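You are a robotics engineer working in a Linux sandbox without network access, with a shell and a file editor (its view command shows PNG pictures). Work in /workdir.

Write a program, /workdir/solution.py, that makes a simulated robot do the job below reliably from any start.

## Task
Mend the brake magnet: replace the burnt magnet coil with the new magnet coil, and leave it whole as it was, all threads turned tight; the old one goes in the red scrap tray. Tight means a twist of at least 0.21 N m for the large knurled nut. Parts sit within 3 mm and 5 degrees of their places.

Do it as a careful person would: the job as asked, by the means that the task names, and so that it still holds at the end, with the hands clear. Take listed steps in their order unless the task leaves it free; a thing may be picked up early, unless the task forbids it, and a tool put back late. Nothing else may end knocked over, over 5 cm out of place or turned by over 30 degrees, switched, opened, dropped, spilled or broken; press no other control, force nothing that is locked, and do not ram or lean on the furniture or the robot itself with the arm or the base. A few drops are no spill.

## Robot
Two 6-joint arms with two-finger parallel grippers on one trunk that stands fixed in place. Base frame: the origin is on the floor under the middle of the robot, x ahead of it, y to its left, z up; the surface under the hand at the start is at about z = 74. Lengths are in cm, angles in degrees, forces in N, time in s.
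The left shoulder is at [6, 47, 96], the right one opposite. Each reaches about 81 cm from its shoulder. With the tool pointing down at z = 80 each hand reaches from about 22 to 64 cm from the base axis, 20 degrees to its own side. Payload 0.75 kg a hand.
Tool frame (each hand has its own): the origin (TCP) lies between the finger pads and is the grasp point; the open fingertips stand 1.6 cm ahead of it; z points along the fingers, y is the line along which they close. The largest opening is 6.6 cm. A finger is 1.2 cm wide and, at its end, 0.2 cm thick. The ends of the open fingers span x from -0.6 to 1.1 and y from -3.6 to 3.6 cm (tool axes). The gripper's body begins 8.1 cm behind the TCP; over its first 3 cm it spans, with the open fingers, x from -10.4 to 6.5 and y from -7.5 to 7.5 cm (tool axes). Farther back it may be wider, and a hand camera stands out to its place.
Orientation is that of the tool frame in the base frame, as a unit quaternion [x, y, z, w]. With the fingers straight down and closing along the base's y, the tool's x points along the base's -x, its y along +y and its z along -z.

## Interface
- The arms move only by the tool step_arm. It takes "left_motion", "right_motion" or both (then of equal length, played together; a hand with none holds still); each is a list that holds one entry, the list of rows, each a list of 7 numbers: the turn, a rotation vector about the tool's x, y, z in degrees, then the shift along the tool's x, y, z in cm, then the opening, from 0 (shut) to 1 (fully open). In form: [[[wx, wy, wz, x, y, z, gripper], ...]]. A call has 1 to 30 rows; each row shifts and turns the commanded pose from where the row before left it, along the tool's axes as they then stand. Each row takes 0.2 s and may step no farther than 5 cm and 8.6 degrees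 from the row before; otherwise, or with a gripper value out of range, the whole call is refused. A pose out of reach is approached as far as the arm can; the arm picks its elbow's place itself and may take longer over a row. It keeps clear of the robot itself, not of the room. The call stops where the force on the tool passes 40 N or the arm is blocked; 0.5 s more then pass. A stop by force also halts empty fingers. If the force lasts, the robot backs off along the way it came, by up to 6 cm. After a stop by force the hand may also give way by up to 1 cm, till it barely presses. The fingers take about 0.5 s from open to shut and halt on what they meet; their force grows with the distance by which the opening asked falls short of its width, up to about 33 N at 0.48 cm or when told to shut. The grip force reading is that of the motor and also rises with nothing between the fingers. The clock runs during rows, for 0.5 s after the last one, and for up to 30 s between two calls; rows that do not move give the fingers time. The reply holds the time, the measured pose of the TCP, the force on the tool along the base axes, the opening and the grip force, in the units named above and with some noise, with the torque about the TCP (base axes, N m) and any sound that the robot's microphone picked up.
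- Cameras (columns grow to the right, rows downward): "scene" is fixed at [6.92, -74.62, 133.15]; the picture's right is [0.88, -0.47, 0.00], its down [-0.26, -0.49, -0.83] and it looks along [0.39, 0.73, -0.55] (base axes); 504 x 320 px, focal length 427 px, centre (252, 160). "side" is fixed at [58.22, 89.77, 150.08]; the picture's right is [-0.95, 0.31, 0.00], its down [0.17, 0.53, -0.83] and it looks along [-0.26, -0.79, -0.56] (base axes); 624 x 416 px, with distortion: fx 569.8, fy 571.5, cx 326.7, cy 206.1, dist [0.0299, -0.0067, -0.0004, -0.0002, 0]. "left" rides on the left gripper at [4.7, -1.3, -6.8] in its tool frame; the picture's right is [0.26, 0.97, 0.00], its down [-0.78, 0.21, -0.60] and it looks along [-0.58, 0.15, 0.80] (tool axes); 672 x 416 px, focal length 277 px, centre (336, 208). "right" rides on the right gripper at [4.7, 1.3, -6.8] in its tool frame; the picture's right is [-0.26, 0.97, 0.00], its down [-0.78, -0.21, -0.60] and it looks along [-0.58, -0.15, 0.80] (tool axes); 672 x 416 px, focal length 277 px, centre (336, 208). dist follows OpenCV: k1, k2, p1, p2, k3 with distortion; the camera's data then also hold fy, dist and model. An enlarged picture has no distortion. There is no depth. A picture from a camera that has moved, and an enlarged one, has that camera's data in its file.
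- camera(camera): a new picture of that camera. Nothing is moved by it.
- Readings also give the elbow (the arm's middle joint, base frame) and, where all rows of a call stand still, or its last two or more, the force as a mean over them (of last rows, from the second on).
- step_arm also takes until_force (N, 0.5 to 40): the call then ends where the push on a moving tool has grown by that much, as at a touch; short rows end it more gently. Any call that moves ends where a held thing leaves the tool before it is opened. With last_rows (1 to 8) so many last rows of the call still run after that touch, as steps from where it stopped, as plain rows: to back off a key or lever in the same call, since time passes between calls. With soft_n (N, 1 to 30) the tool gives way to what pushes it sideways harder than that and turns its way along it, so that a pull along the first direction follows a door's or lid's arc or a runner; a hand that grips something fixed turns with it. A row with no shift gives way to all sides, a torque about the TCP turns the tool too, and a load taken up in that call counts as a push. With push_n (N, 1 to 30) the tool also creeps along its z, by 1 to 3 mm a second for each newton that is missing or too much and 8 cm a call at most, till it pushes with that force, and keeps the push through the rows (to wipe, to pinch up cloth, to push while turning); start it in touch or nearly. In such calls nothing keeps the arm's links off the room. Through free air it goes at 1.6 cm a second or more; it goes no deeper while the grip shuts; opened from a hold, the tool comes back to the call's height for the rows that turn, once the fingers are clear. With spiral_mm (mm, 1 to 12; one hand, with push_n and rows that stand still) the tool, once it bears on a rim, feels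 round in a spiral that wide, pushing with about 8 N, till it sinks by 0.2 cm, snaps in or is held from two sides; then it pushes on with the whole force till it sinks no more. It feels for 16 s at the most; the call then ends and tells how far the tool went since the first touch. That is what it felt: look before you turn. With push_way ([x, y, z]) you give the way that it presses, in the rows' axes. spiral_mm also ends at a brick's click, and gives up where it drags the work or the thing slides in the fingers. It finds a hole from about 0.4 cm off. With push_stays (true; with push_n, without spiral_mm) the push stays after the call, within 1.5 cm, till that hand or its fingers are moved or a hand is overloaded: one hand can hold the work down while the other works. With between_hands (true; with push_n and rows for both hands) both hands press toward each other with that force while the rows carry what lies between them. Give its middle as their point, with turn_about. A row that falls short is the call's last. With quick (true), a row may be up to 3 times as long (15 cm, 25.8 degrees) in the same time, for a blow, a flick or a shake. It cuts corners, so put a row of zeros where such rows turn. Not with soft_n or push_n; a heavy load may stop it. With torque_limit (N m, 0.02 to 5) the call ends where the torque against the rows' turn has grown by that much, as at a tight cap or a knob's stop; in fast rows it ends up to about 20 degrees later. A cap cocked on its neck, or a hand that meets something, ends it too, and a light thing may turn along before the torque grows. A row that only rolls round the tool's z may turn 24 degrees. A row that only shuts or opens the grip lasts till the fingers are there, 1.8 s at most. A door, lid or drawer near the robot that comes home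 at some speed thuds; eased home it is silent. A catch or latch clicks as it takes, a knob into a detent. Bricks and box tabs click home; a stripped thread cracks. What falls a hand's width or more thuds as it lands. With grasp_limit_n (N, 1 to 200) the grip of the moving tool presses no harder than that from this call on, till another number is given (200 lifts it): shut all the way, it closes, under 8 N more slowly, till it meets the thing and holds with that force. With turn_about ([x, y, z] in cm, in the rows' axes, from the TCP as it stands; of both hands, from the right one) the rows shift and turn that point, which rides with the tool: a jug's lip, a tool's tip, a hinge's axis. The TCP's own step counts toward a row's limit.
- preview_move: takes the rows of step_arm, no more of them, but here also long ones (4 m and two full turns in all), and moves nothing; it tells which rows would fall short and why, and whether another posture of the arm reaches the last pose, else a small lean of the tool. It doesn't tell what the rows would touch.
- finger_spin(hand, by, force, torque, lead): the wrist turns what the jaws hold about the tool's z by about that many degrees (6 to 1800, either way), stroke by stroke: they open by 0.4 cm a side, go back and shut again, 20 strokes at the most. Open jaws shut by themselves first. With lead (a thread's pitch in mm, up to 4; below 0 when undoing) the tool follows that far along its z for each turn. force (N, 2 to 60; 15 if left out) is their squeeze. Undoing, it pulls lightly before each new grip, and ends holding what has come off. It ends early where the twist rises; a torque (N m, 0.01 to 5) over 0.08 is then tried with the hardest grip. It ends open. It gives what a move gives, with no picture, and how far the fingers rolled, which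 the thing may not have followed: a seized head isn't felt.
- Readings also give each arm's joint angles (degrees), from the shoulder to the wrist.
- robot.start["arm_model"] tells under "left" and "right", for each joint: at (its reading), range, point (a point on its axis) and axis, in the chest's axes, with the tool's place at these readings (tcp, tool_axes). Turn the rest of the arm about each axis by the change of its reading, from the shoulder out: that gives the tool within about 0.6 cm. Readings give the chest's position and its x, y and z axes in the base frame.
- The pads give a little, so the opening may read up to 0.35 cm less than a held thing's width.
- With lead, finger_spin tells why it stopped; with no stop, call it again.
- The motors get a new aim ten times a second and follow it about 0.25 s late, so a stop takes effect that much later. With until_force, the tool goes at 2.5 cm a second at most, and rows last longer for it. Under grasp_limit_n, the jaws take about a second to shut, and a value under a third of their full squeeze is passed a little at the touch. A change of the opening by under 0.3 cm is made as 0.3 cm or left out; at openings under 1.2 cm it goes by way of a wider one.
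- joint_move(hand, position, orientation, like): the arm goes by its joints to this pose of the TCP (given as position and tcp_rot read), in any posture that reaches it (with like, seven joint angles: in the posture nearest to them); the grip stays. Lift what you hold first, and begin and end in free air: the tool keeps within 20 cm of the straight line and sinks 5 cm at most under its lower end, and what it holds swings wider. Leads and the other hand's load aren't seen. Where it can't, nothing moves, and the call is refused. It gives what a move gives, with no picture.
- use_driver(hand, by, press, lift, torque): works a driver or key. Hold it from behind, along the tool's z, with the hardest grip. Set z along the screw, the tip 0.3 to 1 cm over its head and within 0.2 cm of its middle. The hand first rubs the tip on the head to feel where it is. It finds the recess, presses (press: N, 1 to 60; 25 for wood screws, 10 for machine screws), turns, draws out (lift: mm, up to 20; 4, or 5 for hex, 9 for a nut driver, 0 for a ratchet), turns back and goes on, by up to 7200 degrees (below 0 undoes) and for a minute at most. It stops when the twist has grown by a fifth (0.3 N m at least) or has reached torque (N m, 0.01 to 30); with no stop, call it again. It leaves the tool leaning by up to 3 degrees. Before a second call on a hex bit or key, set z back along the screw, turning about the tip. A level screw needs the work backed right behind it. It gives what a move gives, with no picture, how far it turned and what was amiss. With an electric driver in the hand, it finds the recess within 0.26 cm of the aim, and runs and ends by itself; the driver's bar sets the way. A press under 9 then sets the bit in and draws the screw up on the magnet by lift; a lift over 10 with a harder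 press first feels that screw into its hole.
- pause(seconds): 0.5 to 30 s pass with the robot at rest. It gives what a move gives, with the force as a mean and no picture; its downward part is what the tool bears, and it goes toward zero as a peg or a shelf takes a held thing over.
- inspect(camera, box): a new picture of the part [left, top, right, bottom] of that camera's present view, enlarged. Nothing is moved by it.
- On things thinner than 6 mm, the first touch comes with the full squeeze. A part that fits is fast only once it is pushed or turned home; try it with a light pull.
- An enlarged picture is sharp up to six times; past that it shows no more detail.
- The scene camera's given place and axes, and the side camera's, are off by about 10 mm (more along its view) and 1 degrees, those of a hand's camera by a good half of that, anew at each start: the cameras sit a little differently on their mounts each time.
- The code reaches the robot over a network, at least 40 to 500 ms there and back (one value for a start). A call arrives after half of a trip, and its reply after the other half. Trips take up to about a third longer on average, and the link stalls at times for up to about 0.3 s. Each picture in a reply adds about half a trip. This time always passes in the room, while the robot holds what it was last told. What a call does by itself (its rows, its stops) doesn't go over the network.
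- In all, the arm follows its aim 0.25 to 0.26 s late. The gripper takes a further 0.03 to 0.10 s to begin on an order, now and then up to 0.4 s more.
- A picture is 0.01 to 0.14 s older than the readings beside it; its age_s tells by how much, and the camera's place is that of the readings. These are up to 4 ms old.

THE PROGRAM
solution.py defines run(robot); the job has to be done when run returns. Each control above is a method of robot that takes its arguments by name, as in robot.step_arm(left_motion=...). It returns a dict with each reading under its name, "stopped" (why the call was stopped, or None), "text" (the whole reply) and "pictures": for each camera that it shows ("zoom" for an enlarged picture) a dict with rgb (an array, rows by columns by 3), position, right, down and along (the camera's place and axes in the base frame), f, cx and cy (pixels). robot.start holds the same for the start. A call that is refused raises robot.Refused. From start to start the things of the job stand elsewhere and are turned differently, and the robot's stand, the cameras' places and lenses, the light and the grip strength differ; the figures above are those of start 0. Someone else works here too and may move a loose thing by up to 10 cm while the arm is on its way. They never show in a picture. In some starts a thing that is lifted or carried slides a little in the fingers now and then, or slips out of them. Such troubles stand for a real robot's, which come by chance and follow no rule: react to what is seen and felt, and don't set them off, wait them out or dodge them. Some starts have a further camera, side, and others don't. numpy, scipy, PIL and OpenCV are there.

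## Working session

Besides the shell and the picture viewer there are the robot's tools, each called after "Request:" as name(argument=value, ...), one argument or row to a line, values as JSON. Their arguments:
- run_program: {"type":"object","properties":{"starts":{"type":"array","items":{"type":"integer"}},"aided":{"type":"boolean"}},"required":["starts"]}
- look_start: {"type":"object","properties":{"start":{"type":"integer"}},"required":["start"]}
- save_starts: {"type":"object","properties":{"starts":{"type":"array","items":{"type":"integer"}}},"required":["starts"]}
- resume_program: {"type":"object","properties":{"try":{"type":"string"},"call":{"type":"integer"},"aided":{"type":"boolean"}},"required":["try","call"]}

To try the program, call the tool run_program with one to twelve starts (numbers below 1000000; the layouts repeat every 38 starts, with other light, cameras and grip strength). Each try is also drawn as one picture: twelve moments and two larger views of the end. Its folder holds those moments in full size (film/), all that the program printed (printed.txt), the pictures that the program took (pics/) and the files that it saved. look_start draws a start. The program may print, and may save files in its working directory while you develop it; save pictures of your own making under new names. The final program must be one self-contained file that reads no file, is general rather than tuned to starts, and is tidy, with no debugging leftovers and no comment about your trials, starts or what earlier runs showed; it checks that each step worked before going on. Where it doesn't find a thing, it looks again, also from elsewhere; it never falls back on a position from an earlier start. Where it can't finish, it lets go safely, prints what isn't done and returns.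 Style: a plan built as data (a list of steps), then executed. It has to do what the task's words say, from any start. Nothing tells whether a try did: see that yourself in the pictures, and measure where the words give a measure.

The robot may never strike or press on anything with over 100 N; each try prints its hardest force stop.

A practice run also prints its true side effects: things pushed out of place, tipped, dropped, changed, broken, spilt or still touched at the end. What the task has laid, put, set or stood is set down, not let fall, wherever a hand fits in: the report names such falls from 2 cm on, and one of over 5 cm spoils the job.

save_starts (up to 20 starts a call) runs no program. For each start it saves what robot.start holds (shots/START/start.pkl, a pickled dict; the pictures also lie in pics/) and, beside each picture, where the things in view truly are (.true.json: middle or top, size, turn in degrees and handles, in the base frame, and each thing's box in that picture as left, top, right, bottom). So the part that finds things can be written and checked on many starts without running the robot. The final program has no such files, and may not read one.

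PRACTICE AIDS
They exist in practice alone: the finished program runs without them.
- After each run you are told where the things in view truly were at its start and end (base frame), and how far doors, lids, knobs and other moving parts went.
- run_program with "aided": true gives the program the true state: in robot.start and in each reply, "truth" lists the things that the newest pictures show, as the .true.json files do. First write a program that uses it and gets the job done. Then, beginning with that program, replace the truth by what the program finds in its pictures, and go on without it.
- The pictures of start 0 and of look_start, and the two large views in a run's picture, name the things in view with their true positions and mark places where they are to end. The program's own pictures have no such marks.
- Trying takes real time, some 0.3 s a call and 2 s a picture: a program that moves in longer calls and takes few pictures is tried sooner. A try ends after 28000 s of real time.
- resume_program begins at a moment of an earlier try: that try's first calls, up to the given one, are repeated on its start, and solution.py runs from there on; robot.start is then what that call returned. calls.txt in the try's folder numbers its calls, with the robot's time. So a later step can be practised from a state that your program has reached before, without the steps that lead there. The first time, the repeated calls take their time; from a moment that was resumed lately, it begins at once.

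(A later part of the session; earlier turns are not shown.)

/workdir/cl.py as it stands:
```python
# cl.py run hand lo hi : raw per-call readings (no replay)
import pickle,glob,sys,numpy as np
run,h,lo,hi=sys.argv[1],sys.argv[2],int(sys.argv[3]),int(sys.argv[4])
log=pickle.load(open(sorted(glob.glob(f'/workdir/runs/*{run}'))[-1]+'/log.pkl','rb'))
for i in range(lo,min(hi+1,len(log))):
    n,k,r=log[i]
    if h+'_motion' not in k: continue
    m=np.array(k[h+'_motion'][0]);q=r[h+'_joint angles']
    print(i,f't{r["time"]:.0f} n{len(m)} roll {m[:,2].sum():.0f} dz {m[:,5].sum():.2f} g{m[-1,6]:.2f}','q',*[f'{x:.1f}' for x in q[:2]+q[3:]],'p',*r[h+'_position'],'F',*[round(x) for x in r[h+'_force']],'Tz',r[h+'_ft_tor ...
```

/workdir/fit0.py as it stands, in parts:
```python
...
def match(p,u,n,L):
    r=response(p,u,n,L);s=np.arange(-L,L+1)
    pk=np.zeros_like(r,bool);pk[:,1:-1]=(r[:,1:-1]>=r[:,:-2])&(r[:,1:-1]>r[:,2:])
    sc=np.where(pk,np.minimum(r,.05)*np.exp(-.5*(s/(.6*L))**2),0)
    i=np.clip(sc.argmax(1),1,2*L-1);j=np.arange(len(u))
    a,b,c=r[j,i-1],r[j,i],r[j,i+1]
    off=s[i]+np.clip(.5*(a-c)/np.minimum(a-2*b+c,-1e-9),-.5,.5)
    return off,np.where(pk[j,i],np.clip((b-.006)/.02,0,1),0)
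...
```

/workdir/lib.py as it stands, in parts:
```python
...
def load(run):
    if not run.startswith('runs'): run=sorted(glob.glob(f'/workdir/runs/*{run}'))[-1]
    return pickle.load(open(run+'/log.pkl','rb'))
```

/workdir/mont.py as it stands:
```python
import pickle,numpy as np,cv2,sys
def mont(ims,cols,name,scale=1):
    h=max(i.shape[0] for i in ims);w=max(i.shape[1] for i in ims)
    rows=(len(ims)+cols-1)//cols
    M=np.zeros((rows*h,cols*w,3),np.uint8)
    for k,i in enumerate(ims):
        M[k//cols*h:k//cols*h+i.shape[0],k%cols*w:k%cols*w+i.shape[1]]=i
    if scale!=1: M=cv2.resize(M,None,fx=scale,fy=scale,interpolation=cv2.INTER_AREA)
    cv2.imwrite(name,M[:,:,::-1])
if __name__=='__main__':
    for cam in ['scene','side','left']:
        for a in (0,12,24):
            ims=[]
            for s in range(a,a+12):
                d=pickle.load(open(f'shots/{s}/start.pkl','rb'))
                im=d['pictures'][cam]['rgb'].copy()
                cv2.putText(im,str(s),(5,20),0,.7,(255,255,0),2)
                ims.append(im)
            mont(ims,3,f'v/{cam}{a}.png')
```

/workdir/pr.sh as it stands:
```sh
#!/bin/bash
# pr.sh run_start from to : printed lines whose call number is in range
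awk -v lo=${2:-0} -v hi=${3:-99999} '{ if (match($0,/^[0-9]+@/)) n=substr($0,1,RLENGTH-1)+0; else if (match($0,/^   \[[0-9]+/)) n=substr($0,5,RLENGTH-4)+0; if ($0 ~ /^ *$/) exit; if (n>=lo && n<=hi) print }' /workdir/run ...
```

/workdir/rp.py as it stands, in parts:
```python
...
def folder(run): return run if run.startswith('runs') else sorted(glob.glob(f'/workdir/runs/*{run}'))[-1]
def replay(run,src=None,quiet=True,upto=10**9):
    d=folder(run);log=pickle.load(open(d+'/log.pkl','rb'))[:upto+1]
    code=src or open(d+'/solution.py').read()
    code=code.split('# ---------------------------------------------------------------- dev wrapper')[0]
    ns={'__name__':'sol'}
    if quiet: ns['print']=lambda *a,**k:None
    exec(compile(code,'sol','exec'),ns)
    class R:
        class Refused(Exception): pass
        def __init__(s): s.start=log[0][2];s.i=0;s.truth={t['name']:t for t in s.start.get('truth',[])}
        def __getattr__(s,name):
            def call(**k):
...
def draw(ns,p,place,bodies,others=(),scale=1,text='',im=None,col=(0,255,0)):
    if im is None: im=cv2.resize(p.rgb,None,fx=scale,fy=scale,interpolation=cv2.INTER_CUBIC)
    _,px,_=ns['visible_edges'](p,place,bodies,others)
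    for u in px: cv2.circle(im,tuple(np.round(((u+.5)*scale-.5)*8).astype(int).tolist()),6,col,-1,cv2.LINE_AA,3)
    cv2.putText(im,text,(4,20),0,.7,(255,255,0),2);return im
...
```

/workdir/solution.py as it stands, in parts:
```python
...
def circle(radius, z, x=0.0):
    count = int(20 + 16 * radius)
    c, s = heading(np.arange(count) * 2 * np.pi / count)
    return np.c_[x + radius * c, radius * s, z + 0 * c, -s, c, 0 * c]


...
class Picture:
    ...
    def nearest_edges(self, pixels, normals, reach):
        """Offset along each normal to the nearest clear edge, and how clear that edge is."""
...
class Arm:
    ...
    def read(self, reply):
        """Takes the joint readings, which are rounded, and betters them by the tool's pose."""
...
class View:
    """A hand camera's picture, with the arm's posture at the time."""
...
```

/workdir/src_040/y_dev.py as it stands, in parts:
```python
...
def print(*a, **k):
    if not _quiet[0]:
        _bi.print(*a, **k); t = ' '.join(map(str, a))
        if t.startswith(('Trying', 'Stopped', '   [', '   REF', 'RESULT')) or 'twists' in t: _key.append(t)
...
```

```bash
cd /workdir; cat > t74.py <<'E'
"""t74.py RUNS: distribution of merits"""
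import glob,re,sys,numpy as np,collections
D=collections.defaultdict(list)
for d in sorted(sum([glob.glob(f'runs/{p}*') for p in sys.argv[1:]],[])):
    for l in open(d+'/printed.txt'):
        m=re.match(r'(\d+)@\d+ (confirm|spot) ([a-z ]+) [lr] True m([\d.]+)/([\d.]+)/(\d+)',l)
        if m: D[m[2],m[3]].append((float(m[5]),d[5:],m[1]))
        m=re.match(r'(\d+)@\d+ check_seat m([\d.]+)/([\d.]+)',l)
        if m: D['seat',''].append((float(m[3]),d[5:],m[1]))
for k,v in sorted(D.items()):
    v.sort();print(k,len(v),np.percentile([x[0] for x in v],[5,25,50]).round(2),' '.join(f'{a}:{b}:{c}' for a,b,c in v[:4]))
E
python t74.py 040 036 034 033
```

```text
('confirm', 'burnt coil') 78 [0.48 0.58 0.63] 0.43:036_start73:92 0.44:040_start68:87 0.46:034_start38:102 0.46:040_start73:96
('confirm', 'knurled nut') 101 [0.56 0.74 0.8 ] 0.45:033_start45:66 0.46:036_start62:220 0.53:036_start62:188 0.53:036_start62:239
('confirm', 'magnet frame') 565 [0.54 0.6  0.69] 0.44:036_start57:358 0.45:034_start51:144 0.45:036_start75:157 0.46:040_start62:173
('confirm', 'new coil') 148 [0.5  0.58 0.65] 0.45:036_start62:104 0.46:034_start38:135 0.46:036_start62:118 0.46:040_start64:110
('confirm', 'scrap tray') 31 [0.86 0.88 0.91] 0.8:033_start46:125 0.86:033_start43:86 0.86:034_start38:114 0.86:040_start64:100
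('confirm', 'yoke plate') 118 [0.5  0.78 0.88] 0.44:036_start57:119 0.44:036_start57:225 0.44:036_start57:349 0.44:036_start57:423
('seat', '') 88 [0.64 0.74 0.81] 0.57:040_start67:162 0.59:036_start62:141 0.62:040_start62:149 0.63:033_start46:181
('spot', 'burnt coil') 3 [0.6  0.63 0.67] 0.59:040_start73:106 0.67:033_start85:113 0.76:034_start57:94
('spot', 'knurled nut') 22 [0.61 0.7  0.78] 0.57:036_start62:246 0.61:036_start62:227 0.64:036_start62:271 0.65:036_start62:213
('spot', 'magnet frame') 210 [0.67 0.73 0.77] 0.61:033_start85:13 0.64:040_start64:13 0.65:033_start48:13 0.65:033_start85:13
('spot', 'new coil') 54 [0.6  0.64 0.69] 0.55:040_start64:16 0.57:034_start54:117 0.59:033_start85:17 0.6:034_start38:147
('spot', 'scrap tray') 32 [0.72 0.78 0.83] 0.71:036_start59:16 0.71:040_start68:16 0.72:034_start38:16 0.74:033_start45:16
('spot', 'yoke plate') 21 [0.58 0.63 0.69] 0.56:036_start57:337 0.58:036_start57:367 0.59:036_start57:193 0.59:036_start57:223
```

Request:
run_program(
  starts=[69,70,71,74,49,111,113,149],
  aided=true,
)

```text
start 69: the program ran to its end; ended at 483 s after 231 calls; force stops 0; side effects: none; picture: runs/041_start69/film.png
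truly, at the start (base frame, cm): brake magnet frame middle [37.5, -10.5, 78.7], turned -88.0 degrees; new magnet coil middle [35.5, -35.2, 76.5], turned -151.0 degrees; yoke plate middle [39.0, -10.4, 81.8], turned -88.0 degrees; large knurled nut middle [37.5, -10.5, 83.4], turned -88.0 degrees; burnt magnet coil middle [37.5, -10.5, 78.7], turned -88.0 degrees; scrap top [34.5, 22.0, 74.4], turned -90.0 degrees; leaflet middle [56.8, -17.0, 87.3], turned -90.0 degrees; red scrap tray middle [34.5, 22.0, 75.5], turned -90.0 degrees; magnet wire reel middle [58.5, -51.0, 79.8], turned 0.0 degrees
truly, at the end (base frame, cm): brake magnet frame middle [37.5, -10.5, 78.7], turned -88.0 degrees; new magnet coil middle [37.5, -10.5, 78.7], turned -154.0 degrees; yoke plate middle [39.0, -10.4, 81.8], turned -88.0 degrees; large knurled nut middle [37.5, -10.5, 83.4], turned 104.0 degrees; burnt magnet coil middle [34.5, 21.9, 76.9], turned -16.0 degrees; scrap top [34.5, 22.0, 74.4], turned -90.0 degrees; red scrap tray middle [34.5, 22.0, 75.5], turned -90.0 degrees; leaflet middle [56.8, -17.0, 87.3], turned -90.0 degrees; magnet wire reel middle [58.5, -51.0, 79.8], turned 0.0 degrees
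[-0.02  0.01  0.07] [ 0.16 -0.38 -0.  ] T[37.5, -10.5, 83.4] 104.0 0
Done: screw the nut on tight
Done: take the hands clear
                                                                                                                                                                                                                                                                                                                                                                                                                                                                                                                                                                                                                                                                                                                                                                                                                                                                                                                                                                                                                                                                                                                                                                                                                                                                                                                                                                                                                                                                                                                                                                                                                                                                                                                                                                                                                                                                                                                                                                                                                                                                                                                                                                                                                                                                                        
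Trying again: the yoke plate is not where it was
227@476 bears_twist True seated 8.45 w 2.98 twists [ 0.29  0.27  0.2   0.17  0.04 -0.01  0.15  0.12  0.35  0.32  0.43  0.39]

start 70: the program ran to its end; ended at 481 s after 215 calls; force stops 0; side effects: none; picture: runs/041_start70/film.png
truly, at the start (base frame, cm): brake magnet frame middle [33.7, 6.5, 78.7], turned -49.0 degrees; new magnet coil middle [35.9, -12.8, 76.5], turned 97.0 degrees; yoke plate middle [34.9, 7.6, 81.8], turned -49.0 degrees; large knurled nut middle [33.7, 6.5, 83.4], turned -49.0 degrees; burnt magnet coil middle [33.7, 6.5, 78.7], turned -49.0 degrees; scrap top [39.5, 32.0, 74.4], turned -90.0 degrees; red scrap tray middle [39.5, 32.0, 75.5], turned -90.0 degrees; leaflet middle [53.8, 1.4, 87.3], turned -89.0 degrees; tied wire hank middle [62.6, 49.0, 74.6], turned -110.0 degrees
truly, at the end (base frame, cm): brake magnet frame middle [33.6, 6.5, 78.7], turned -49.0 degrees; new magnet coil middle [33.6, 6.6, 78.7], turned 148.0 degrees; yoke plate middle [34.8, 7.6, 81.8], turned -49.0 degrees; large knurled nut middle [33.6, 6.5, 83.4], turned 141.0 degrees; burnt magnet coil middle [39.7, 31.9, 76.9], turned 35.0 degrees; scrap top [39.5, 32.0, 74.4], turned -90.0 degrees; red scrap tray middle [39.5, 32.0, 75.5], turned -90.0 degrees
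5, 78.7] -49.0 0
214@477 check_seat m0.89/0.89/105 [ 0.    0.04  0.15] [-0.48  0.54 -0.  ] T[33.6, 6.5, 83.4] 141.0 0
Done: screw the nut on tight
Done: take the hands clear
                                                                                                                                                                                                                                                                                                                                                                                                                                                                                                                                                                                                                                                                                                                                                                                                                                                                                                                                                                                                                                                                                                                                                                                                                                                                                                                                                                                                                                                                                                                                                                                                                                                                                                                                                                                                                                                                                                                                                                                                                                                                                                                                                                                                                                                                                        
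211@473 bears_twist True seated 8.45 w 2.99 twists [ 0.19  0.18  0.06  0.09  0.17  0.14  0.26  0.22  0.35  0.29  0.44  0.36]

start 71: the program ran to its end; ended at 515 s after 214 calls; force stops 0; side effects: none; picture: runs/041_start71/film.png
truly, at the start (base frame, cm): brake magnet frame middle [35.4, 1.3, 78.7], turned -62.0 degrees; new magnet coil middle [37.0, -30.1, 76.5], turned 32.0 degrees; yoke plate middle [36.7, 2.0, 81.8], turned -62.0 degrees; large knurled nut middle [35.4, 1.3, 83.4], turned -62.0 degrees; burnt magnet coil middle [35.4, 1.3, 78.7], turned -62.0 degrees; scrap top [39.5, 22.0, 74.4], turned -90.0 degrees; leaflet middle [57.4, -13.1, 87.3], turned -83.0 degrees; red scrap tray middle [39.5, 22.0, 75.5], turned -90.0 degrees
truly, at the end (base frame, cm): brake magnet frame middle [35.4, 1.3, 78.7], turned -61.0 degrees; new magnet coil middle [35.4, 1.2, 78.7], turned 56.0 degrees; yoke plate middle [36.8, 2.0, 81.8], turned -62.0 degrees; large knurled nut middle [35.4, 1.3, 83.4], turned -70.0 degrees; burnt magnet coil middle [39.7, 22.1, 76.9], turned -96.0 degrees; scrap top [39.5, 22.0, 74.4], turned -90.0 degrees; red scrap tray middle [39.5, 22.0, 75.5], turned -90.0 degrees; leaflet middle [57.4, -13.1, 87.3], turned -83.0 degrees
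3, 78.7] -61.0 0
213@510 check_seat m0.86/0.86/105 [-0.02  0.03  0.08] [ 0.57 -0.58 -0.  ] T[35.4, 1.3, 83.4] -70.0 0
Done: screw the nut on tight
Done: take the hands clear
                                                                                                                                                                                                                                                                                                                                                                                                                                                                                                                                                                                                                                                                                                                                                                                                                                                                                                                                                                                                                                                                                                                                                                                                                                                                                                                                                                                                                                                                                                                                                                                                                                                                                                                                                                                                                                                                                                                                                                                                                                                                                                                                                                                                                                                                                        
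210@506 bears_twist True seated 8.45 w 2.98 twists [ 0.29  0.24  0.34  0.28  0.22  0.21  0.21  0.16  0.04  0.    0.19  0.21]

start 74: the program ran to its end; ended at 456 s after 229 calls; force stops 0; side effects: none; picture: runs/041_start74/film.png
truly, at the start (base frame, cm): brake magnet frame middle [44.1, 6.7, 78.7], turned -85.0 degrees; new magnet coil middle [58.0, -17.3, 76.5], turned -107.0 degrees; yoke plate middle [45.6, 6.9, 81.8], turned -85.0 degrees; large knurled nut middle [44.1, 6.7, 83.4], turned -85.0 degrees; burnt magnet coil middle [44.1, 6.7, 78.7], turned -85.0 degrees; scrap top [44.5, 37.0, 74.4], turned -90.0 degrees; red scrap tray middle [44.5, 37.0, 75.5], turned -90.0 degrees; leaflet middle [64.1, 10.6, 87.3], turned -91.0 degrees
truly, at the end (base frame, cm): brake magnet frame middle [44.1, 6.7, 78.7], turned -85.0 degrees; new magnet coil middle [44.1, 6.8, 78.7], turned -66.0 degrees; yoke plate middle [45.6, 6.9, 81.8], turned -85.0 degrees; large knurled nut middle [44.1, 6.7, 83.4], turned -170.0 degrees; burnt magnet coil middle [44.9, 36.9, 76.9], turned -80.0 degrees; red scrap tray middle [44.5, 37.0, 75.5], turned -90.0 degrees
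[-0.02  0.01  0.06] [-0.37 -0.16 -0.  ] T[44.1, 6.7, 83.4] -170.0 0
Done: screw the nut on tight
Done: take the hands clear
                                                                                                                                                                                                                                                                                                                                                                                                                                                                                                                                                                                                                                                                                                                                                                                                                                                                                                                                                                                                                                                                                                                                                                                                                                                                                                                                                                                                                                                                                                                                                                                                                                                                                                                                                                                                                                                                                                                                                                                                                                                                                                                                                                                                                                                                                        
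Trying again: the knurled nut is not where it was
225@450 bears_twist True seated 8.45 w 2.99 twists [ 0.33  0.34  0.26  0.24  0.16  0.15  0.13  0.12  0.34  0.35  0.56  0.5 ]

start 49: the program ran to its end; ended at 479 s after 238 calls; force stops 0; side effects: none; picture: runs/041_start49/film.png
truly, at the start (base frame, cm): brake magnet frame middle [46.3, 4.2, 78.7], turned -39.0 degrees; new magnet coil middle [52.3, -13.1, 76.5], turned -135.0 degrees; yoke plate middle [47.3, 5.4, 81.8], turned -39.0 degrees; large knurled nut middle [46.3, 4.2, 83.4], turned -39.0 degrees; burnt magnet coil middle [46.3, 4.2, 78.7], turned -39.0 degrees; scrap top [49.5, 27.0, 74.4], turned -90.0 degrees; red scrap tray middle [49.5, 27.0, 75.5], turned -90.0 degrees; leaflet middle [71.7, -4.7, 87.3], turned -92.0 degrees
truly, at the end (base frame, cm): brake magnet frame middle [46.3, 4.2, 78.7], turned -39.0 degrees; new magnet coil middle [46.3, 4.1, 78.7], turned -149.0 degrees; yoke plate middle [47.3, 5.3, 81.8], turned -39.0 degrees; large knurled nut middle [46.3, 4.2, 83.4], turned -102.0 degrees; burnt magnet coil middle [49.9, 26.9, 76.9], turned 6.0 degrees; scrap top [49.5, 27.0, 74.4], turned -90.0 degrees; red scrap tray middle [49.5, 27.0, 75.5], turned -90.0 degrees
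, 78.7] -39.0 0
237@475 check_seat m0.87/0.87/106 [ 0.05  0.1   0.15] [-0.94  0.58 -0.  ] T[46.3, 4.2, 83.4] -102.0 0
Done: screw the nut on tight
Done: take the hands clear
                                                                                                                                                                                                                                                                                                                                                                                                                                                                                                                                                                                                                                                                                                                                                                                                                                                                                                                                                                                                                                                                                                                                                                                                                                                                                                                                                                                                                                                                                                                                                                                                                                                                                                                                                                                                                                                                                                                                                                                                                                                                                                                                                                                                                                                                                        
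234@472 bears_twist True seated 8.45 w 2.96 twists [ 0.2   0.12  0.15  0.16  0.   -0.02  0.22  0.14  0.35  0.3   0.39  0.35]

start 111: the program ran to its end; ended at 563 s after 267 calls; force stops 0; side effects: none; picture: runs/041_start111/film.png
truly, at the start (base frame, cm): brake magnet frame middle [47.1, -4.1, 78.7], turned -128.0 degrees; new magnet coil middle [53.6, -32.0, 76.5], turned -70.0 degrees; yoke plate middle [48.3, -5.1, 81.8], turned -128.0 degrees; large knurled nut middle [47.1, -4.1, 83.4], turned -128.0 degrees; burnt magnet coil middle [47.1, -4.1, 78.7], turned -128.0 degrees; scrap top [49.5, 17.0, 74.4], turned -90.0 degrees; red scrap tray middle [49.5, 17.0, 75.5], turned -90.0 degrees; leaflet middle [70.3, -20.3, 87.3], turned -94.0 degrees
truly, at the end (base frame, cm): brake magnet frame middle [47.1, -4.1, 78.7], turned -128.0 degrees; new magnet coil middle [47.1, -4.2, 78.7], turned -53.0 degrees; yoke plate middle [48.3, -5.1, 81.8], turned -128.0 degrees; large knurled nut middle [47.1, -4.1, 83.4], turned 171.0 degrees; burnt magnet coil middle [49.3, 16.8, 76.9], turned -21.0 degrees; scrap top [49.5, 17.0, 74.4], turned -90.0 degrees; red scrap tray middle [49.5, 17.0, 75.5], turned -90.0 degrees
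.04  0.03  0.1 ] [ 0.08  0.13 -0.  ] T[47.1, -4.1, 83.4] 171.0 0
Done: screw the nut on tight
Done: take the hands clear
                                                                                                                                                                                                                                                                                                                                                                                                                                                                                                                                                                                                                                                                                                                                                                                                                                                                                                                                                                                                                                                                                                                                                                                                                                                                                                                                                                                                                                                                                                                                                                                                                                                                                                                                                                                                                                                                                                                                                                                                                                                                                                                                                                                                                                                                                        
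Trying again: the new coil sits askew in the fingers
263@554 bears_twist True seated 8.45 w 2.99 twists [ 0.31  0.23  0.31  0.24  0.21  0.17  0.02 -0.04  0.26  0.21  0.41  0.34]

start 113: the program ran to its end; ended at 570 s after 232 calls; force stops 0; side effects: none; picture: runs/041_start113/film.png
truly, at the start (base frame, cm): brake magnet frame middle [46.4, -4.2, 78.7], turned -133.0 degrees; new magnet coil middle [42.1, -18.9, 76.5], turned 102.0 degrees; yoke plate middle [47.5, -5.3, 81.8], turned -133.0 degrees; large knurled nut middle [46.4, -4.2, 83.4], turned -133.0 degrees; burnt magnet coil middle [46.4, -4.2, 78.7], turned -133.0 degrees; scrap top [49.5, 17.0, 74.4], turned -90.0 degrees; red scrap tray middle [49.5, 17.0, 75.5], turned -90.0 degrees
truly, at the end (base frame, cm): brake magnet frame middle [46.4, -4.2, 78.7], turned -133.0 degrees; new magnet coil middle [46.4, -4.2, 78.7], turned 9.0 degrees; yoke plate middle [47.6, -5.2, 81.8], turned -133.0 degrees; large knurled nut middle [46.4, -4.2, 83.4], turned 142.0 degrees; burnt magnet coil middle [49.6, 16.8, 76.9], turned -27.0 degrees; scrap top [49.5, 17.0, 74.4], turned -90.0 degrees; red scrap tray middle [49.5, 17.0, 75.5], turned -90.0 degrees
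 [-0.02 -0.1   0.15] [ 0.74  0.31 -0.  ] T[46.4, -4.2, 83.4] 142.0 0
Done: screw the nut on tight
Done: take the hands clear
                                                                                                                                                                                                                                                                                                                                                                                                                                                                                                                                                                                                                                                                                                                                                                                                                                                                                                                                                                                                                                                                                                                                                                                                                                                                                                                                                                                                                                                                                                                                                                                                                                                                                                                                                                                                                                                                                                                                                                                                                                                                                                                                                                                                                                                                                        
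Trying again: the burnt coil is not where it was
228@561 bears_twist True seated 8.45 w 2.98 twists [-0.02 -0.02  0.19  0.16  0.25  0.2   0.35  0.31  0.46  0.35  0.5   0.44]

start 149: the program ran to its end; ended at 545 s after 237 calls; force stops 0; side effects: none; picture: runs/041_start149/film.png
truly, at the start (base frame, cm): brake magnet frame middle [47.1, -4.1, 78.7], turned -128.0 degrees; new magnet coil middle [53.6, -32.0, 76.5], turned -70.0 degrees; yoke plate middle [48.3, -5.1, 81.8], turned -128.0 degrees; large knurled nut middle [47.1, -4.1, 83.4], turned -128.0 degrees; burnt magnet coil middle [47.1, -4.1, 78.7], turned -128.0 degrees; scrap top [49.5, 17.0, 74.4], turned -90.0 degrees; red scrap tray middle [49.5, 17.0, 75.5], turned -90.0 degrees; leaflet middle [70.3, -20.3, 87.3], turned -94.0 degrees
truly, at the end (base frame, cm): brake magnet frame middle [47.1, -4.1, 78.7], turned -128.0 degrees; new magnet coil middle [47.1, -4.1, 78.7], turned -69.0 degrees; yoke plate middle [48.2, -5.1, 81.8], turned -128.0 degrees; large knurled nut middle [47.1, -4.1, 83.4], turned 156.0 degrees; burnt magnet coil middle [49.5, 16.8, 76.9], turned -23.0 degrees; scrap top [49.5, 17.0, 74.4], turned -90.0 degrees; red scrap tray middle [49.5, 17.0, 75.5], turned -90.0 degrees
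rew the nut on tight
Done: take the hands clear
                                                                                                                                                                                                                                                                                                                                                                                                                                                                                                                                                                                                                                                                                                                                                                                                                                                                                                                                                                                                                                                                                                                                                                                                                                                                                                                                                                                                                                                                                                                                                                                                                                                                                                                                                                                                                                                                                                                                                                                                                                                                                                                                                                                                                                                                                        
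222@517 bears_twist False seated 8.45 w 3.02 twists [ 0.16  0.13  0.2   0.17  0.28  0.25  0.33  0.27  0.15  0.1   0.01  0.03]
233@536 bears_twist True seated 8.41 w 3.01 twists [ 0.03 -0.01  0.01 -0.29 -0.02  0.01  0.03  0.06  0.37  0.34  0.54  0.45]
```

```bash
cd /workdir; python cl.py 041_start71 left 186 212; python cl.py 041_start71 right 186 212; echo; python cl.py 041_start149 right 200 235
```

```text
186 t448 n2 roll 1 dz 2.00 g0.66 q 58.9 51.0 50.0 -0.8 78.9 -154.2 p 35.4 1.29 84.52 F 2 2 2 Tz 0.02 w 4.38 
187 t452 n16 roll 310 dz 0.00 g0.00 q 58.9 51.4 49.7 -0.6 79.1 155.4 p 35.35 1.34 84.36 F 4 6 4 Tz 0.02 w 3.08 
188 t457 n17 roll -311 dz -1.80 g0.66 q 59.0 51.2 48.6 -0.8 81.5 -154.2 p 35.18 1.06 85.16 F -1 -2 -2 Tz 0.02 w 4.38 
189 t459 n2 roll 0 dz 1.13 g0.66 q 58.9 51.1 50.0 -0.6 78.9 -154.5 p 35.34 1.3 84.46 F 5 9 0 Tz -0.01 w 4.38 
190 t463 n16 roll 310 dz 0.00 g0.00 q 59.0 51.3 50.1 -0.6 78.4 155.2 p 35.34 1.37 84.24 F -1 -1 0 Tz 0.02 w 2.98 
191 t468 n17 roll -310 dz -1.80 g0.66 q 58.9 50.6 48.4 -0.8 81.4 -154.4 p 35.44 1.16 85.81 F 4 6 -1 Tz -0.03 w 4.38 
192 t469 n3 roll 0 dz 2.52 g0.66 q 58.9 51.4 49.1 -0.7 79.5 -154.4 p 35.44 1.41 84.63 F 2 2 3 Tz 0.02 w 4.38 
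193 t476 n28 roll 310 dz 0.00 g0.00 q 59.0 51.4 49.6 -0.6 78.9 154.7 p 35.35 1.47 84.4 F 1 2 4 Tz 0.03 w 3.04 
194 t481 n17 roll -310 dz -1.80 g0.66 q 59.0 51.3 48.3 -0.8 81.5 -154.1 p 35.24 1.19 85.14 F 6 11 0 Tz -0.03 w 4.36 
195 t482 n2 roll 0 dz 0.39 g0.66 q 59.0 51.3 49.4 -0.8 79.4 -154.2 p 35.36 1.37 84.6 F 9 13 -1 Tz -0.03 w 4.36 
196 t484 n28 roll 310 dz 0.00 g0.00 q 58.9 51.1 49.9 -0.9 78.8 -128.7 p 35.51 1.35 84.56 F 4 7 3 Tz -0.18 w 2.98 5 (right hand): the torque grew by the amount asked; the com
197 t487 n9 roll 129 dz -1.80 g0.66 q 58.9 51.0 48.3 -0.9 81.6 -1.9 p 35.37 1.08 85.43 F 2 3 -2 Tz -0.01 w 4.38 
198 t489 n2 roll -1 dz 1.33 g0.66 q 58.9 51.0 49.8 -0.9 78.9 -3.0 p 35.51 1.35 84.67 F 2 4 0 Tz -0.02 w 4.38 
199 t490 n3 roll 4 dz 0.00 g0.00 q 59.0 51.0 49.7 -0.8 79.1 -1.1 p 35.39 1.4 84.71 F -7 -10 -1 Tz 0.29 w 3.12 
200 t492 n4 roll 0 dz 0.00 g0.00 q 59.0 51.0 49.7 -0.8 79.1 -0.7 p 35.39 1.4 84.71 F -5 -9 -1 Tz 0.24 w 3.12 
201 t493 n1 roll 4 dz 0.00 g0.00 q 59.0 51.0 49.7 -0.8 79.0 2.4 p 35.42 1.43 84.71 F 4 9 1 Tz 0.34 w 3.12 
202 t495 n4 roll 0 dz 0.00 g0.00 q 59.0 51.0 49.7 -0.8 79.0 2.8 p 35.42 1.42 84.71 F 4 8 0 Tz 0.28 w 3.12 
203 t496 n1 roll 4 dz 0.00 g0.00 q 59.0 51.0 49.7 -0.9 79.3 7.4 p 35.34 1.33 84.68 F 2 3 3 Tz 0.22 w 3.12 
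204 t498 n4 roll 0 dz 0.00 g0.00 q 59.0 51.0 49.8 -0.9 79.1 7.7 p 35.34 1.33 84.68 F 6 10 3 Tz 0.21 w 3.1 
205 t499 n1 roll 4 dz 0.00 g0.00 q 59.0 50.9 49.9 -0.9 79.1 11.7 p 35.34 1.34 84.68 F 1 1 0 Tz 0.21 w 3.08 
206 t500 n4 roll 0 dz 0.00 g0.00 q 59.0 50.9 49.9 -0.8 79.1 11.8 p 35.34 1.34 84.68 F 1 1 0 Tz 0.16 w 3.08 
207 t502 n1 roll 4 dz 0.00 g0.00 q 59.0 50.9 49.9 -0.8 79.0 16.5 p 35.34 1.35 84.68 F 0 1 0 Tz 0.04 w 3.0 
208 t503 n4 roll 0 dz 0.00 g0.00 q 59.0 50.9 49.9 -0.8 79.0 16.7 p 35.34 1.34 84.68 F 1 1 0 Tz 0.0 w 3.0 
209 t504 n1 roll 4 dz 0.00 g0.00 q 59.0 50.9 49.9 -0.8 78.9 19.3 p 35.38 1.37 84.68 F 8 12 3 Tz 0.19 w 2.98 
210 t506 n4 roll 0 dz 0.00 g0.00 q 59.0 50.9 50.0 -0.8 78.9 19.5 p 35.38 1.36 84.68 F 7 12 2 Tz 0.21 w 2.98 
211 t508 n2 roll 0 dz 0.00 g0.71 q 59.0 50.9 50.0 -0.8 78.8 19.5 p 35.38 1.36 84.68 F 3 4 1 Tz -0.01 w 4.68 
212 t510 n7 roll -3 dz -7.39 g0.71 q 58.9 48.2 42.6 -1.0 88.0 18.6 p 35.6 1.4 91.2 F 5 9 -3 Tz -0.01 w 4.68 

200 t473 n16 roll 310 dz 0.00 g0.00 q 46.8 58.6 35.5 -2.1 83.7 152.3 p 47.19 -4.2 84.4 F -1 1 4 Tz 0.06 w 2.99 
201 t478 n17 roll -310 dz -1.80 g0.66 q 46.8 58.8 33.1 -2.0 87.1 -157.8 p 46.94 -4.41 85.52 F -4 -4 -1 Tz 0.02 w 4.37 
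202 t479 n2 roll -0 dz 0.23 g0.66 q 46.8 58.6 35.0 -2.1 84.2 -158.0 p 47.2 -4.21 84.71 F 13 14 -1 Tz -0.06 w 4.37 
203 t486 n28 roll 310 dz 0.00 g0.00 q 46.9 58.5 35.3 -2.3 84.0 151.6 p 47.17 -4.2 84.7 F 9 10 0 Tz 0.04 w 3.02 
204 t491 n17 roll -310 dz -1.80 g0.66 q 46.9 58.3 32.9 -2.2 87.0 -157.4 p 47.04 -4.28 86.07 F 6 7 -3 Tz 0.0 w 4.32 
205 t492 n3 roll 0 dz 3.37 g0.66 q 46.9 58.3 35.3 -2.0 84.2 -157.7 p 47.08 -4.15 84.84 F 0 1 3 Tz 0.01 w 4.32 
206 t494 n28 roll 310 dz 0.00 g0.00 q 46.7 58.7 35.0 -2.2 84.2 -134.9 p 47.25 -4.26 84.63 F 3 4 -1 Tz -0.03 w 3.01 6 (right hand): the torque grew by the amount asked; the com
207 t497 n9 roll 132 dz -1.80 g0.66 q 46.8 58.8 33.0 -2.3 87.3 -3.9 p 47.04 -4.5 85.56 F -2 -2 -4 Tz 0.0 w 4.3 
208 t498 n2 roll -1 dz -0.05 g0.66 q 47.0 57.9 35.2 -2.1 84.3 -3.9 p 47.09 -4.05 85.28 F 16 15 0 Tz -0.05 w 4.3 
209 t500 n2 roll 0 dz 1.66 g0.66 q 46.9 57.9 34.6 -2.1 84.3 -4.1 p 47.31 -3.92 85.65 F -1 -2 2 Tz -0.06 w 4.3 
210 t501 n2 roll 0 dz 0.75 g0.66 q 46.8 58.4 35.2 -2.2 84.1 -4.1 p 47.2 -4.17 84.79 F 3 4 3 Tz 0.0 w 4.3 
211 t502 n3 roll 4 dz 0.00 g0.00 q 46.8 58.6 35.1 -2.3 84.2 -1.1 p 47.2 -4.21 84.7 F -7 -5 2 Tz 0.16 w 3.11 
212 t504 n4 roll 0 dz 0.00 g0.00 q 46.8 58.6 35.0 -2.3 84.3 -1.0 p 47.2 -4.21 84.7 F -6 -6 3 Tz 0.13 w 3.11 
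213 t505 n1 roll 4 dz 0.00 g0.00 q 46.8 58.6 35.0 -2.3 84.3 2.6 p 47.19 -4.22 84.7 F -8 -9 3 Tz 0.2 w 3.11 
214 t507 n4 roll 0 dz 0.00 g0.00 q 46.8 58.6 35.0 -2.3 84.3 2.9 p 47.2 -4.22 84.7 F -6 -7 2 Tz 0.17 w 3.11 
215 t508 n1 roll 4 dz 0.00 g0.00 q 46.8 58.7 34.9 -2.3 84.4 6.2 p 47.19 -4.22 84.69 F -12 -12 0 Tz 0.28 w 3.11 
216 t509 n4 roll 0 dz 0.00 g0.00 q 46.8 58.7 34.9 -2.3 84.4 6.5 p 47.19 -4.22 84.69 F -10 -10 0 Tz 0.25 w 3.11 
217 t510 n1 roll 4 dz 0.00 g0.00 q 46.8 58.7 34.8 -2.3 84.5 9.9 p 47.19 -4.23 84.69 F -9 -10 2 Tz 0.33 w 3.11 
218 t512 n4 roll 0 dz 0.00 g0.00 q 46.8 58.7 34.8 -2.3 84.5 10.3 p 47.19 -4.23 84.69 F -10 -10 1 Tz 0.27 w 3.11 
219 t513 n1 roll 4 dz 0.00 g0.00 q 46.8 58.5 35.3 -2.3 84.0 14.7 p 47.21 -4.22 84.66 F 9 10 9 Tz 0.15 w 3.1 
220 t514 n4 roll 0 dz 0.00 g0.00 q 46.8 58.5 35.4 -2.3 84.0 14.8 p 47.21 -4.22 84.66 F 8 9 7 Tz 0.1 w 3.1 
221 t516 n1 roll 4 dz 0.00 g0.00 q 46.8 58.5 35.3 -2.2 84.2 19.3 p 47.16 -4.24 84.66 F -11 -11 0 Tz 0.01 w 3.04 
222 t517 n4 roll 0 dz 0.00 g0.00 q 46.8 58.5 35.2 -2.2 84.2 19.5 p 47.16 -4.23 84.66 F -10 -9 0 Tz 0.03 w 3.02 
223 t520 n11 roll -178 dz -1.80 g0.66 q 46.8 58.6 33.0 -2.4 87.0 -157.5 p 47.07 -4.39 85.74 F 9 9 1 Tz -0.01 w 4.34 
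224 t522 n2 roll 0 dz 0.21 g0.66 q 46.8 58.5 34.9 -2.2 84.5 -157.7 p 47.15 -4.22 84.86 F 13 14 1 Tz 0.01 w 4.34 
225 t524 n28 roll 310 dz 0.00 g0.00 q 46.8 58.3 35.4 -2.2 84.2 -154.0 p 47.14 -4.24 84.85 F 2 2 -1 Tz -0.29 w 2.99 4 (right hand): the torque grew by the amount asked; the com
226 t526 n10 roll 151 dz -1.80 g0.66 q 46.8 58.3 33.9 -2.3 86.5 -5.3 p 46.99 -4.43 85.58 F 0 -1 -4 Tz -0.02 w 4.37 
227 t528 n2 roll -2 dz 1.89 g0.66 q 46.8 58.2 35.5 -2.0 84.0 -7.2 p 47.16 -4.19 84.85 F 5 5 1 Tz 0.01 w 4.37 
228 t529 n2 roll 1 dz -0.22 g0.66 q 46.8 58.3 34.7 -2.0 84.4 -5.8 p 47.26 -4.09 85.21 F -10 -11 0 Tz 0.03 w 4.37 
229 t530 n2 roll 0 dz 0.53 g0.66 q 46.8 58.2 35.7 -2.1 83.7 -5.7 p 47.2 -4.21 84.77 F -11 -10 -1 Tz 0.06 w 4.37 
230 t532 n3 roll 4 dz 0.00 g0.00 q 46.8 58.4 35.3 -2.2 84.1 -4.0 p 47.21 -4.23 84.8 F 0 0 4 Tz 0.37 w 3.01 
231 t534 n4 roll 0 dz 0.00 g0.00 q 46.8 58.4 35.3 -2.3 84.1 -3.6 p 47.21 -4.23 84.8 F 0 0 3 Tz 0.34 w 3.01 
232 t534 n1 roll 4 dz 0.00 g0.00 q 46.8 58.5 35.1 -2.3 84.2 -0.8 p 47.21 -4.23 84.8 F -12 -14 0 Tz 0.54 w 3.01 
233 t536 n4 roll 0 dz 0.00 g0.00 q 46.9 58.5 35.1 -2.3 84.2 -0.3 p 47.21 -4.23 84.8 F -11 -12 0 Tz 0.45 w 3.01 
234 t538 n2 roll 0 dz 0.00 g0.71 q 46.9 58.5 35.1 -2.3 84.2 -0.2 p 47.2 -4.23 84.8 F 1 1 0 Tz -0.01 w 4.72 
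235 t540 n7 roll -3 dz -7.28 g0.71 q 46.9 53.2 34.5 -2.4 87.2 -0.2 p 47.2 -4.27 90.47 F 1 1 -3 Tz -0.01 w 4.72 
```

```bash
cd /workdir; cat > t75.py <<'E'
"""t75.py RUN calls..: best-fit overlays per call, points coloured by whether an edge was found"""
from rp import *
run=sys.argv[1];want=list(map(int,sys.argv[2:]));d=folder(run)
code=open(d+'/solution.py').read().split('# ---------------------------------------------------------------- dev wrapper')[0]+'''
SHOTS=[];_c=View.judged
def _j(v,f,*a,**k):
    r=_c(v,f,*a,**k);SHOTS.append((ROBOT.i,f,f.place(f.x)));return r
View.judged=_j
'''
ns=replay(run,code,upto=max(want)+1);ims=[]
for i in want:
    fs=[s for s in ns['SHOTS'] if s[0]==i]
    _,f,pl=fs[-1] if len(fs)<9 else max(fs,key=lambda s:s[1].merit)
    p=f.picture;_,px,nm=ns['visible_edges'](p,pl,f.bodies,f.others);off,cl=p.nearest_edges(px,nm,3)
    im=cv2.resize(p.rgb,None,fx=1.2,fy=1.2,interpolation=cv2.INTER_CUBIC)
    for u,o,c in zip(px,off,cl): cv2.circle(im,tuple(np.round(((u+.5)*1.2-.5)*8).astype(int).tolist()),9,(0,255,0) if abs(o)<.9 and c>.5 else (255,255,0) if abs(o)<.9 and c>0 else (255,0,255),-1,cv2.LINE_AA,3)
    cv2.putText(im,f'{run} {i} {f.match:.2f}',(4,20),0,.7,(255,255,0),2);ims.append(im)
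pickle.dump(ims,open(f'/tmp/ims_{run}.pkl','wb'))
E
(python t75.py 040_start68 87 95 &  python t75.py 040_start64 16 110; wait); python -c "
import pickle;from mont import mont
mont(sum([pickle.load(open(f'/tmp/ims_{r}.pkl','rb')) for r in ('040_start68','040_start64')],[]),2,'v/a.png',1)"
```

```text
Traceback (most recent call last):
  File "/workdir/t75.py", line 13, in <module>
    _,f,pl=fs[-1] if len(fs)<9 else max(fs,key=lambda s:s[1].merit)
           ~~^^^^
IndexError: list index out of range
Traceback (most recent call last):
  File "<string>", line 3, in <module>
    mont(sum([pickle.load(open(f'/tmp/ims_{r}.pkl','rb')) for r in ('040_start68','040_start64')],[]),2,'v/a.png',1)
                          ~~~~^^^^^^^^^^^^^^^^^^^^^^^^^^
FileNotFoundError: [Errno 2] No such file or directory: '/tmp/ims_040_start68.pkl'
```

```bash
cd /workdir; ./pr.sh 040_start68 76 100 120 | grep -E "confirm|hold"; python t75.py 040_start68 87; python -c "
import pickle;from mont import mont
mont(sum([pickle.load(open(f'/tmp/ims_{r}.pkl','rb')) for r in ('040_start68','040_start64')],[]),2,'v/a.png',1)"
```

```text
77@216 confirm magnet frame r True m0.56/0.56/432 [ 43.51 -10.39  74.  ] y-37.1 t0 T[43.1, -10.7, 78.7] -126.0 0
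82@227 check_hold [ 1.57  0.01  4.  ] lean -21.1 rel [-14.68   6.45   3.73] tilt 0.6 yaw 97.3 T[35.3, 3.4, 80.3] -54.0 1
87@234 confirm burnt coil r True m0.44/0.44/189 [ 35.45   3.44  76.51] y59.8 t0 T[35.2, 3.3, 76.5] -54.0 0
90@244 confirm burnt coil l True m0.84/0.84/207 [ 35.51   3.18  76.51] y59.8 t0 T[35.2, 3.3, 76.5] -54.0 0
92@246 confirm burnt coil l True m0.62/0.62/216 [ 35.58   3.09  76.51] y59.8 t0 T[35.2, 3.3, 76.5] -54.0 0
99@257 check_hold [-0.02  0.    4.32] lean 1.1 rel [-13.09  25.    11.03] tilt 1.4 yaw 6.6 T[47.8, 17.6, 87.4] -24.0 1
99@257 confirm scrap tray l True m0.93/0.93/246 [ 49.77  16.92  75.5 ] y179.5 t0 T[49.5, 17.0, 75.5] -90.0 0
```

View /workdir/v/a.png

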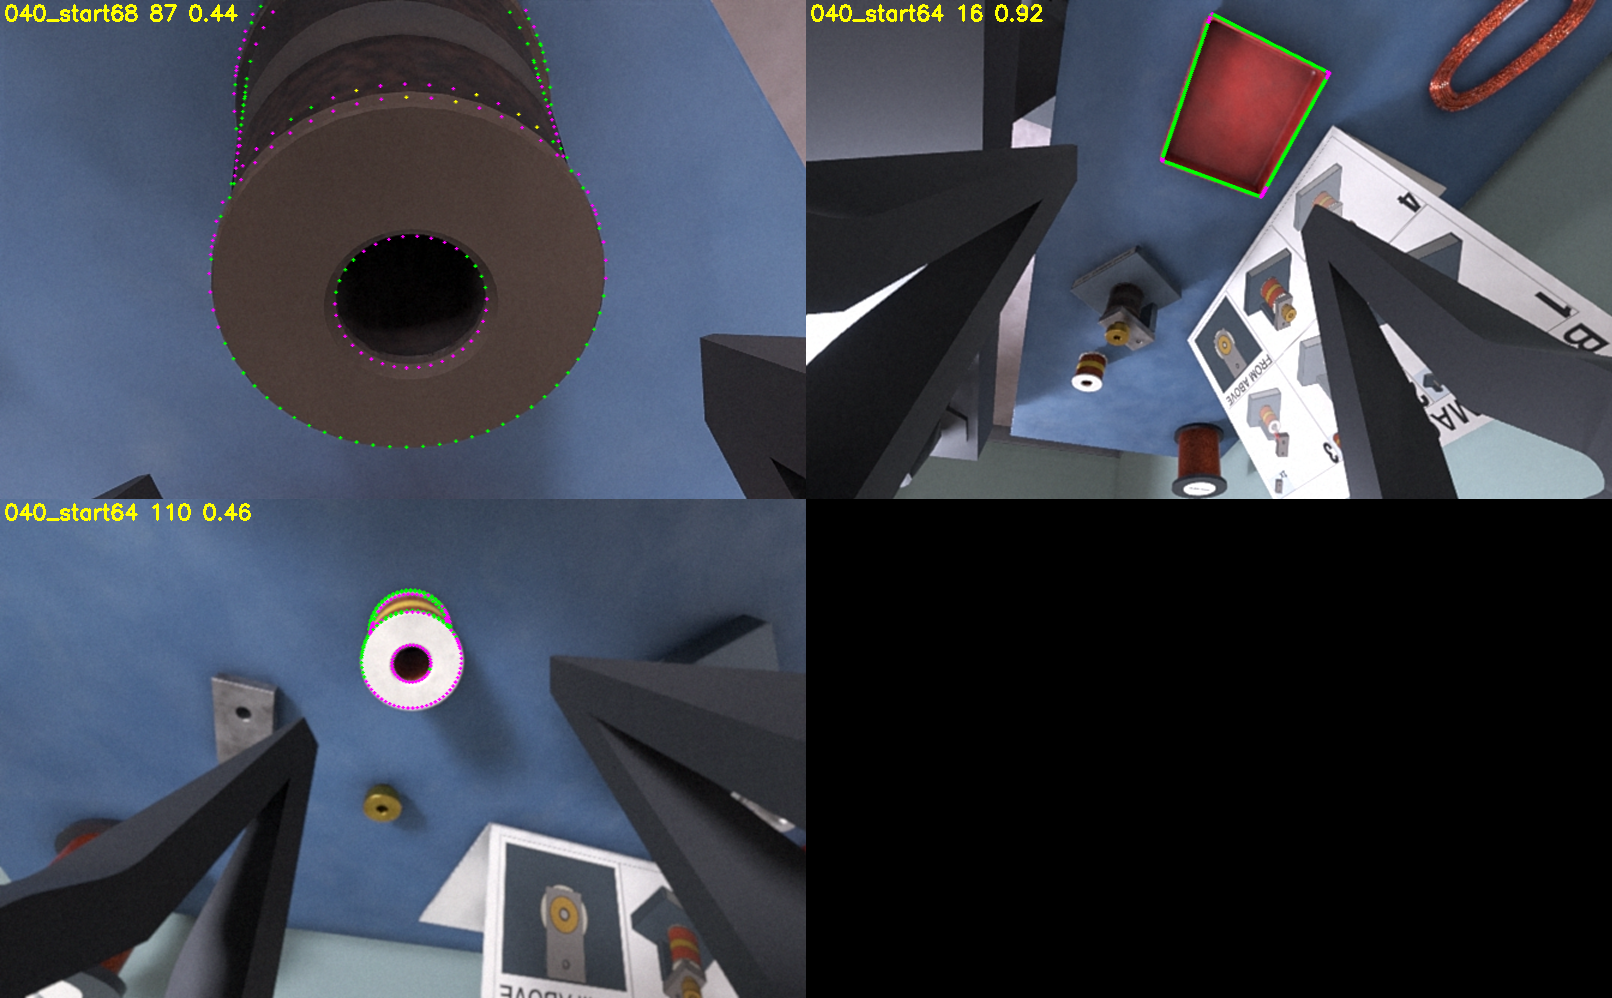

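```bash
cd /workdir; grep -hE "confirm .* False m0\.[2-9]" runs/04[01]*/printed.txt runs/03[346]*/printed.txt | grep -v "^1[3-9]@" | cut -c1-150 | head -40; echo; grep -E "spot .* False m0\.[4-9]" runs/04[01]*/printed.txt runs/03[34]*/printed.txt | cut -c6-170 | head -40; grep -E "sits badly|not sit right|askew" runs/04[01]*/printed.txt runs/03[346]*/printed.txt | grep '!!' | cut -c6-150
```

```text
121@264 confirm new coil r False m0.38/0.38/224 [ 50.24 -40.27  76.51] y-0.0 t0 T[51.1, -40.9, 76.5] 1.0 0
121@368 confirm yoke plate l False m0.27/0.27/114 [ 38.32   9.37  79.1 ] y57.9 t2 STRAY True T[41.1, 16.7, 75.8] 57.0 134
144@430 confirm yoke plate l False m0.30/0.30/129 [ 42.59  16.89  75.11] y-32.8 t10 STRAY True T[41.1, 16.7, 75.8] 57.0 134
227@625 confirm yoke plate l False m0.28/0.28/171 [ 42.66  16.45  72.9 ] y147.8 t17 STRAY True T[41.0, 16.7, 75.8] 57.0 135
330@925 confirm yoke plate r False m0.36/0.36/158 [ 38.75   6.96  76.14] y57.2 t10 STRAY True T[41.0, 16.7, 75.8] 57.0 135
340@949 confirm yoke plate l False m0.37/0.37/180 [ 40.42  14.86  77.2 ] y-43.1 t15 STRAY True T[41.0, 16.7, 75.8] 57.0 135
371@1034 confirm yoke plate l False m0.32/0.32/149 [ 40.57  17.11  75.62] y145.7 t13 STRAY True T[41.1, 16.8, 75.8] 57.0 135
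449@1260 confirm yoke plate l False m0.31/0.31/80 [ 40.49  11.03  76.87] y-122.9 t8 STRAY True T[41.1, 16.8, 75.8] 57.0 135
190@397 confirm knurled nut l False m0.39/0.00/117 [ 35.13  39.52  75.57] y-116.0 t90 STRAY False T[36.3, 42.0, 75.5] 150.0 90
215@462 confirm knurled nut l False m0.30/0.30/131 [ 38.59  33.98  75.57] y-106.0 t90 STRAY False T[36.3, 42.0, 75.5] 150.0 90
229@503 confirm knurled nut l False m0.31/0.00/120 [ 40.98  33.07  75.57] y-106.4 t90 STRAY False T[36.3, 42.0, 75.5] 150.0 90
234@523 confirm knurled nut l False m0.27/0.27/132 [ 42.63  34.66  75.57] y-112.9 t90 STRAY False T[36.3, 42.0, 75.5] 150.0 90
248@563 confirm knurled nut l False m0.40/0.40/129 [ 43.77  36.41  75.57] y-108.9 t90 STRAY False T[36.3, 42.0, 75.5] 150.0 90
253@578 confirm knurled nut l False m0.30/0.30/133 [ 44.34  36.67  75.57] y-110.4 t90 STRAY False T[36.3, 42.0, 75.5] 150.0 90
258@593 confirm knurled nut l False m0.31/0.31/133 [ 44.8   37.09  75.57] y-112.8 t90 STRAY False T[36.3, 42.0, 75.5] 150.0 90
263@609 confirm knurled nut l False m0.31/0.31/133 [ 44.84  37.16  75.57] y-113.7 t90 STRAY False T[36.3, 42.0, 75.5] 150.0 90
268@624 confirm knurled nut l False m0.33/0.33/132 [ 45.04  37.8   75.57] y-110.1 t90 STRAY False T[36.3, 42.0, 75.5] 150.0 90

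040_start64/printed.txt:16@55 spot new coil r False m0.53/0.53/263 at [ 32.93 -34.81  76.51] T[33.3, -34.0, 76.5] -2.0 0
040_start65/printed.txt:16@54 spot new coil l False m0.55/0.55/270 at [ 50.82 -18.37  76.51] T[49.5, -16.4, 76.5] -150.0 0
034_start52/printed.txt:16@48 spot new coil r False m0.62/0.00/192 at [32.36 -9.65 76.51] T[32.3, -9.0, 76.5] -114.0 0
034_start57/printed.txt:93@217 spot burnt coil l False m0.47/0.47/228 at [ 38.79   9.38  76.51] T[36.1, 10.9, 78.7] -128.0 0
```

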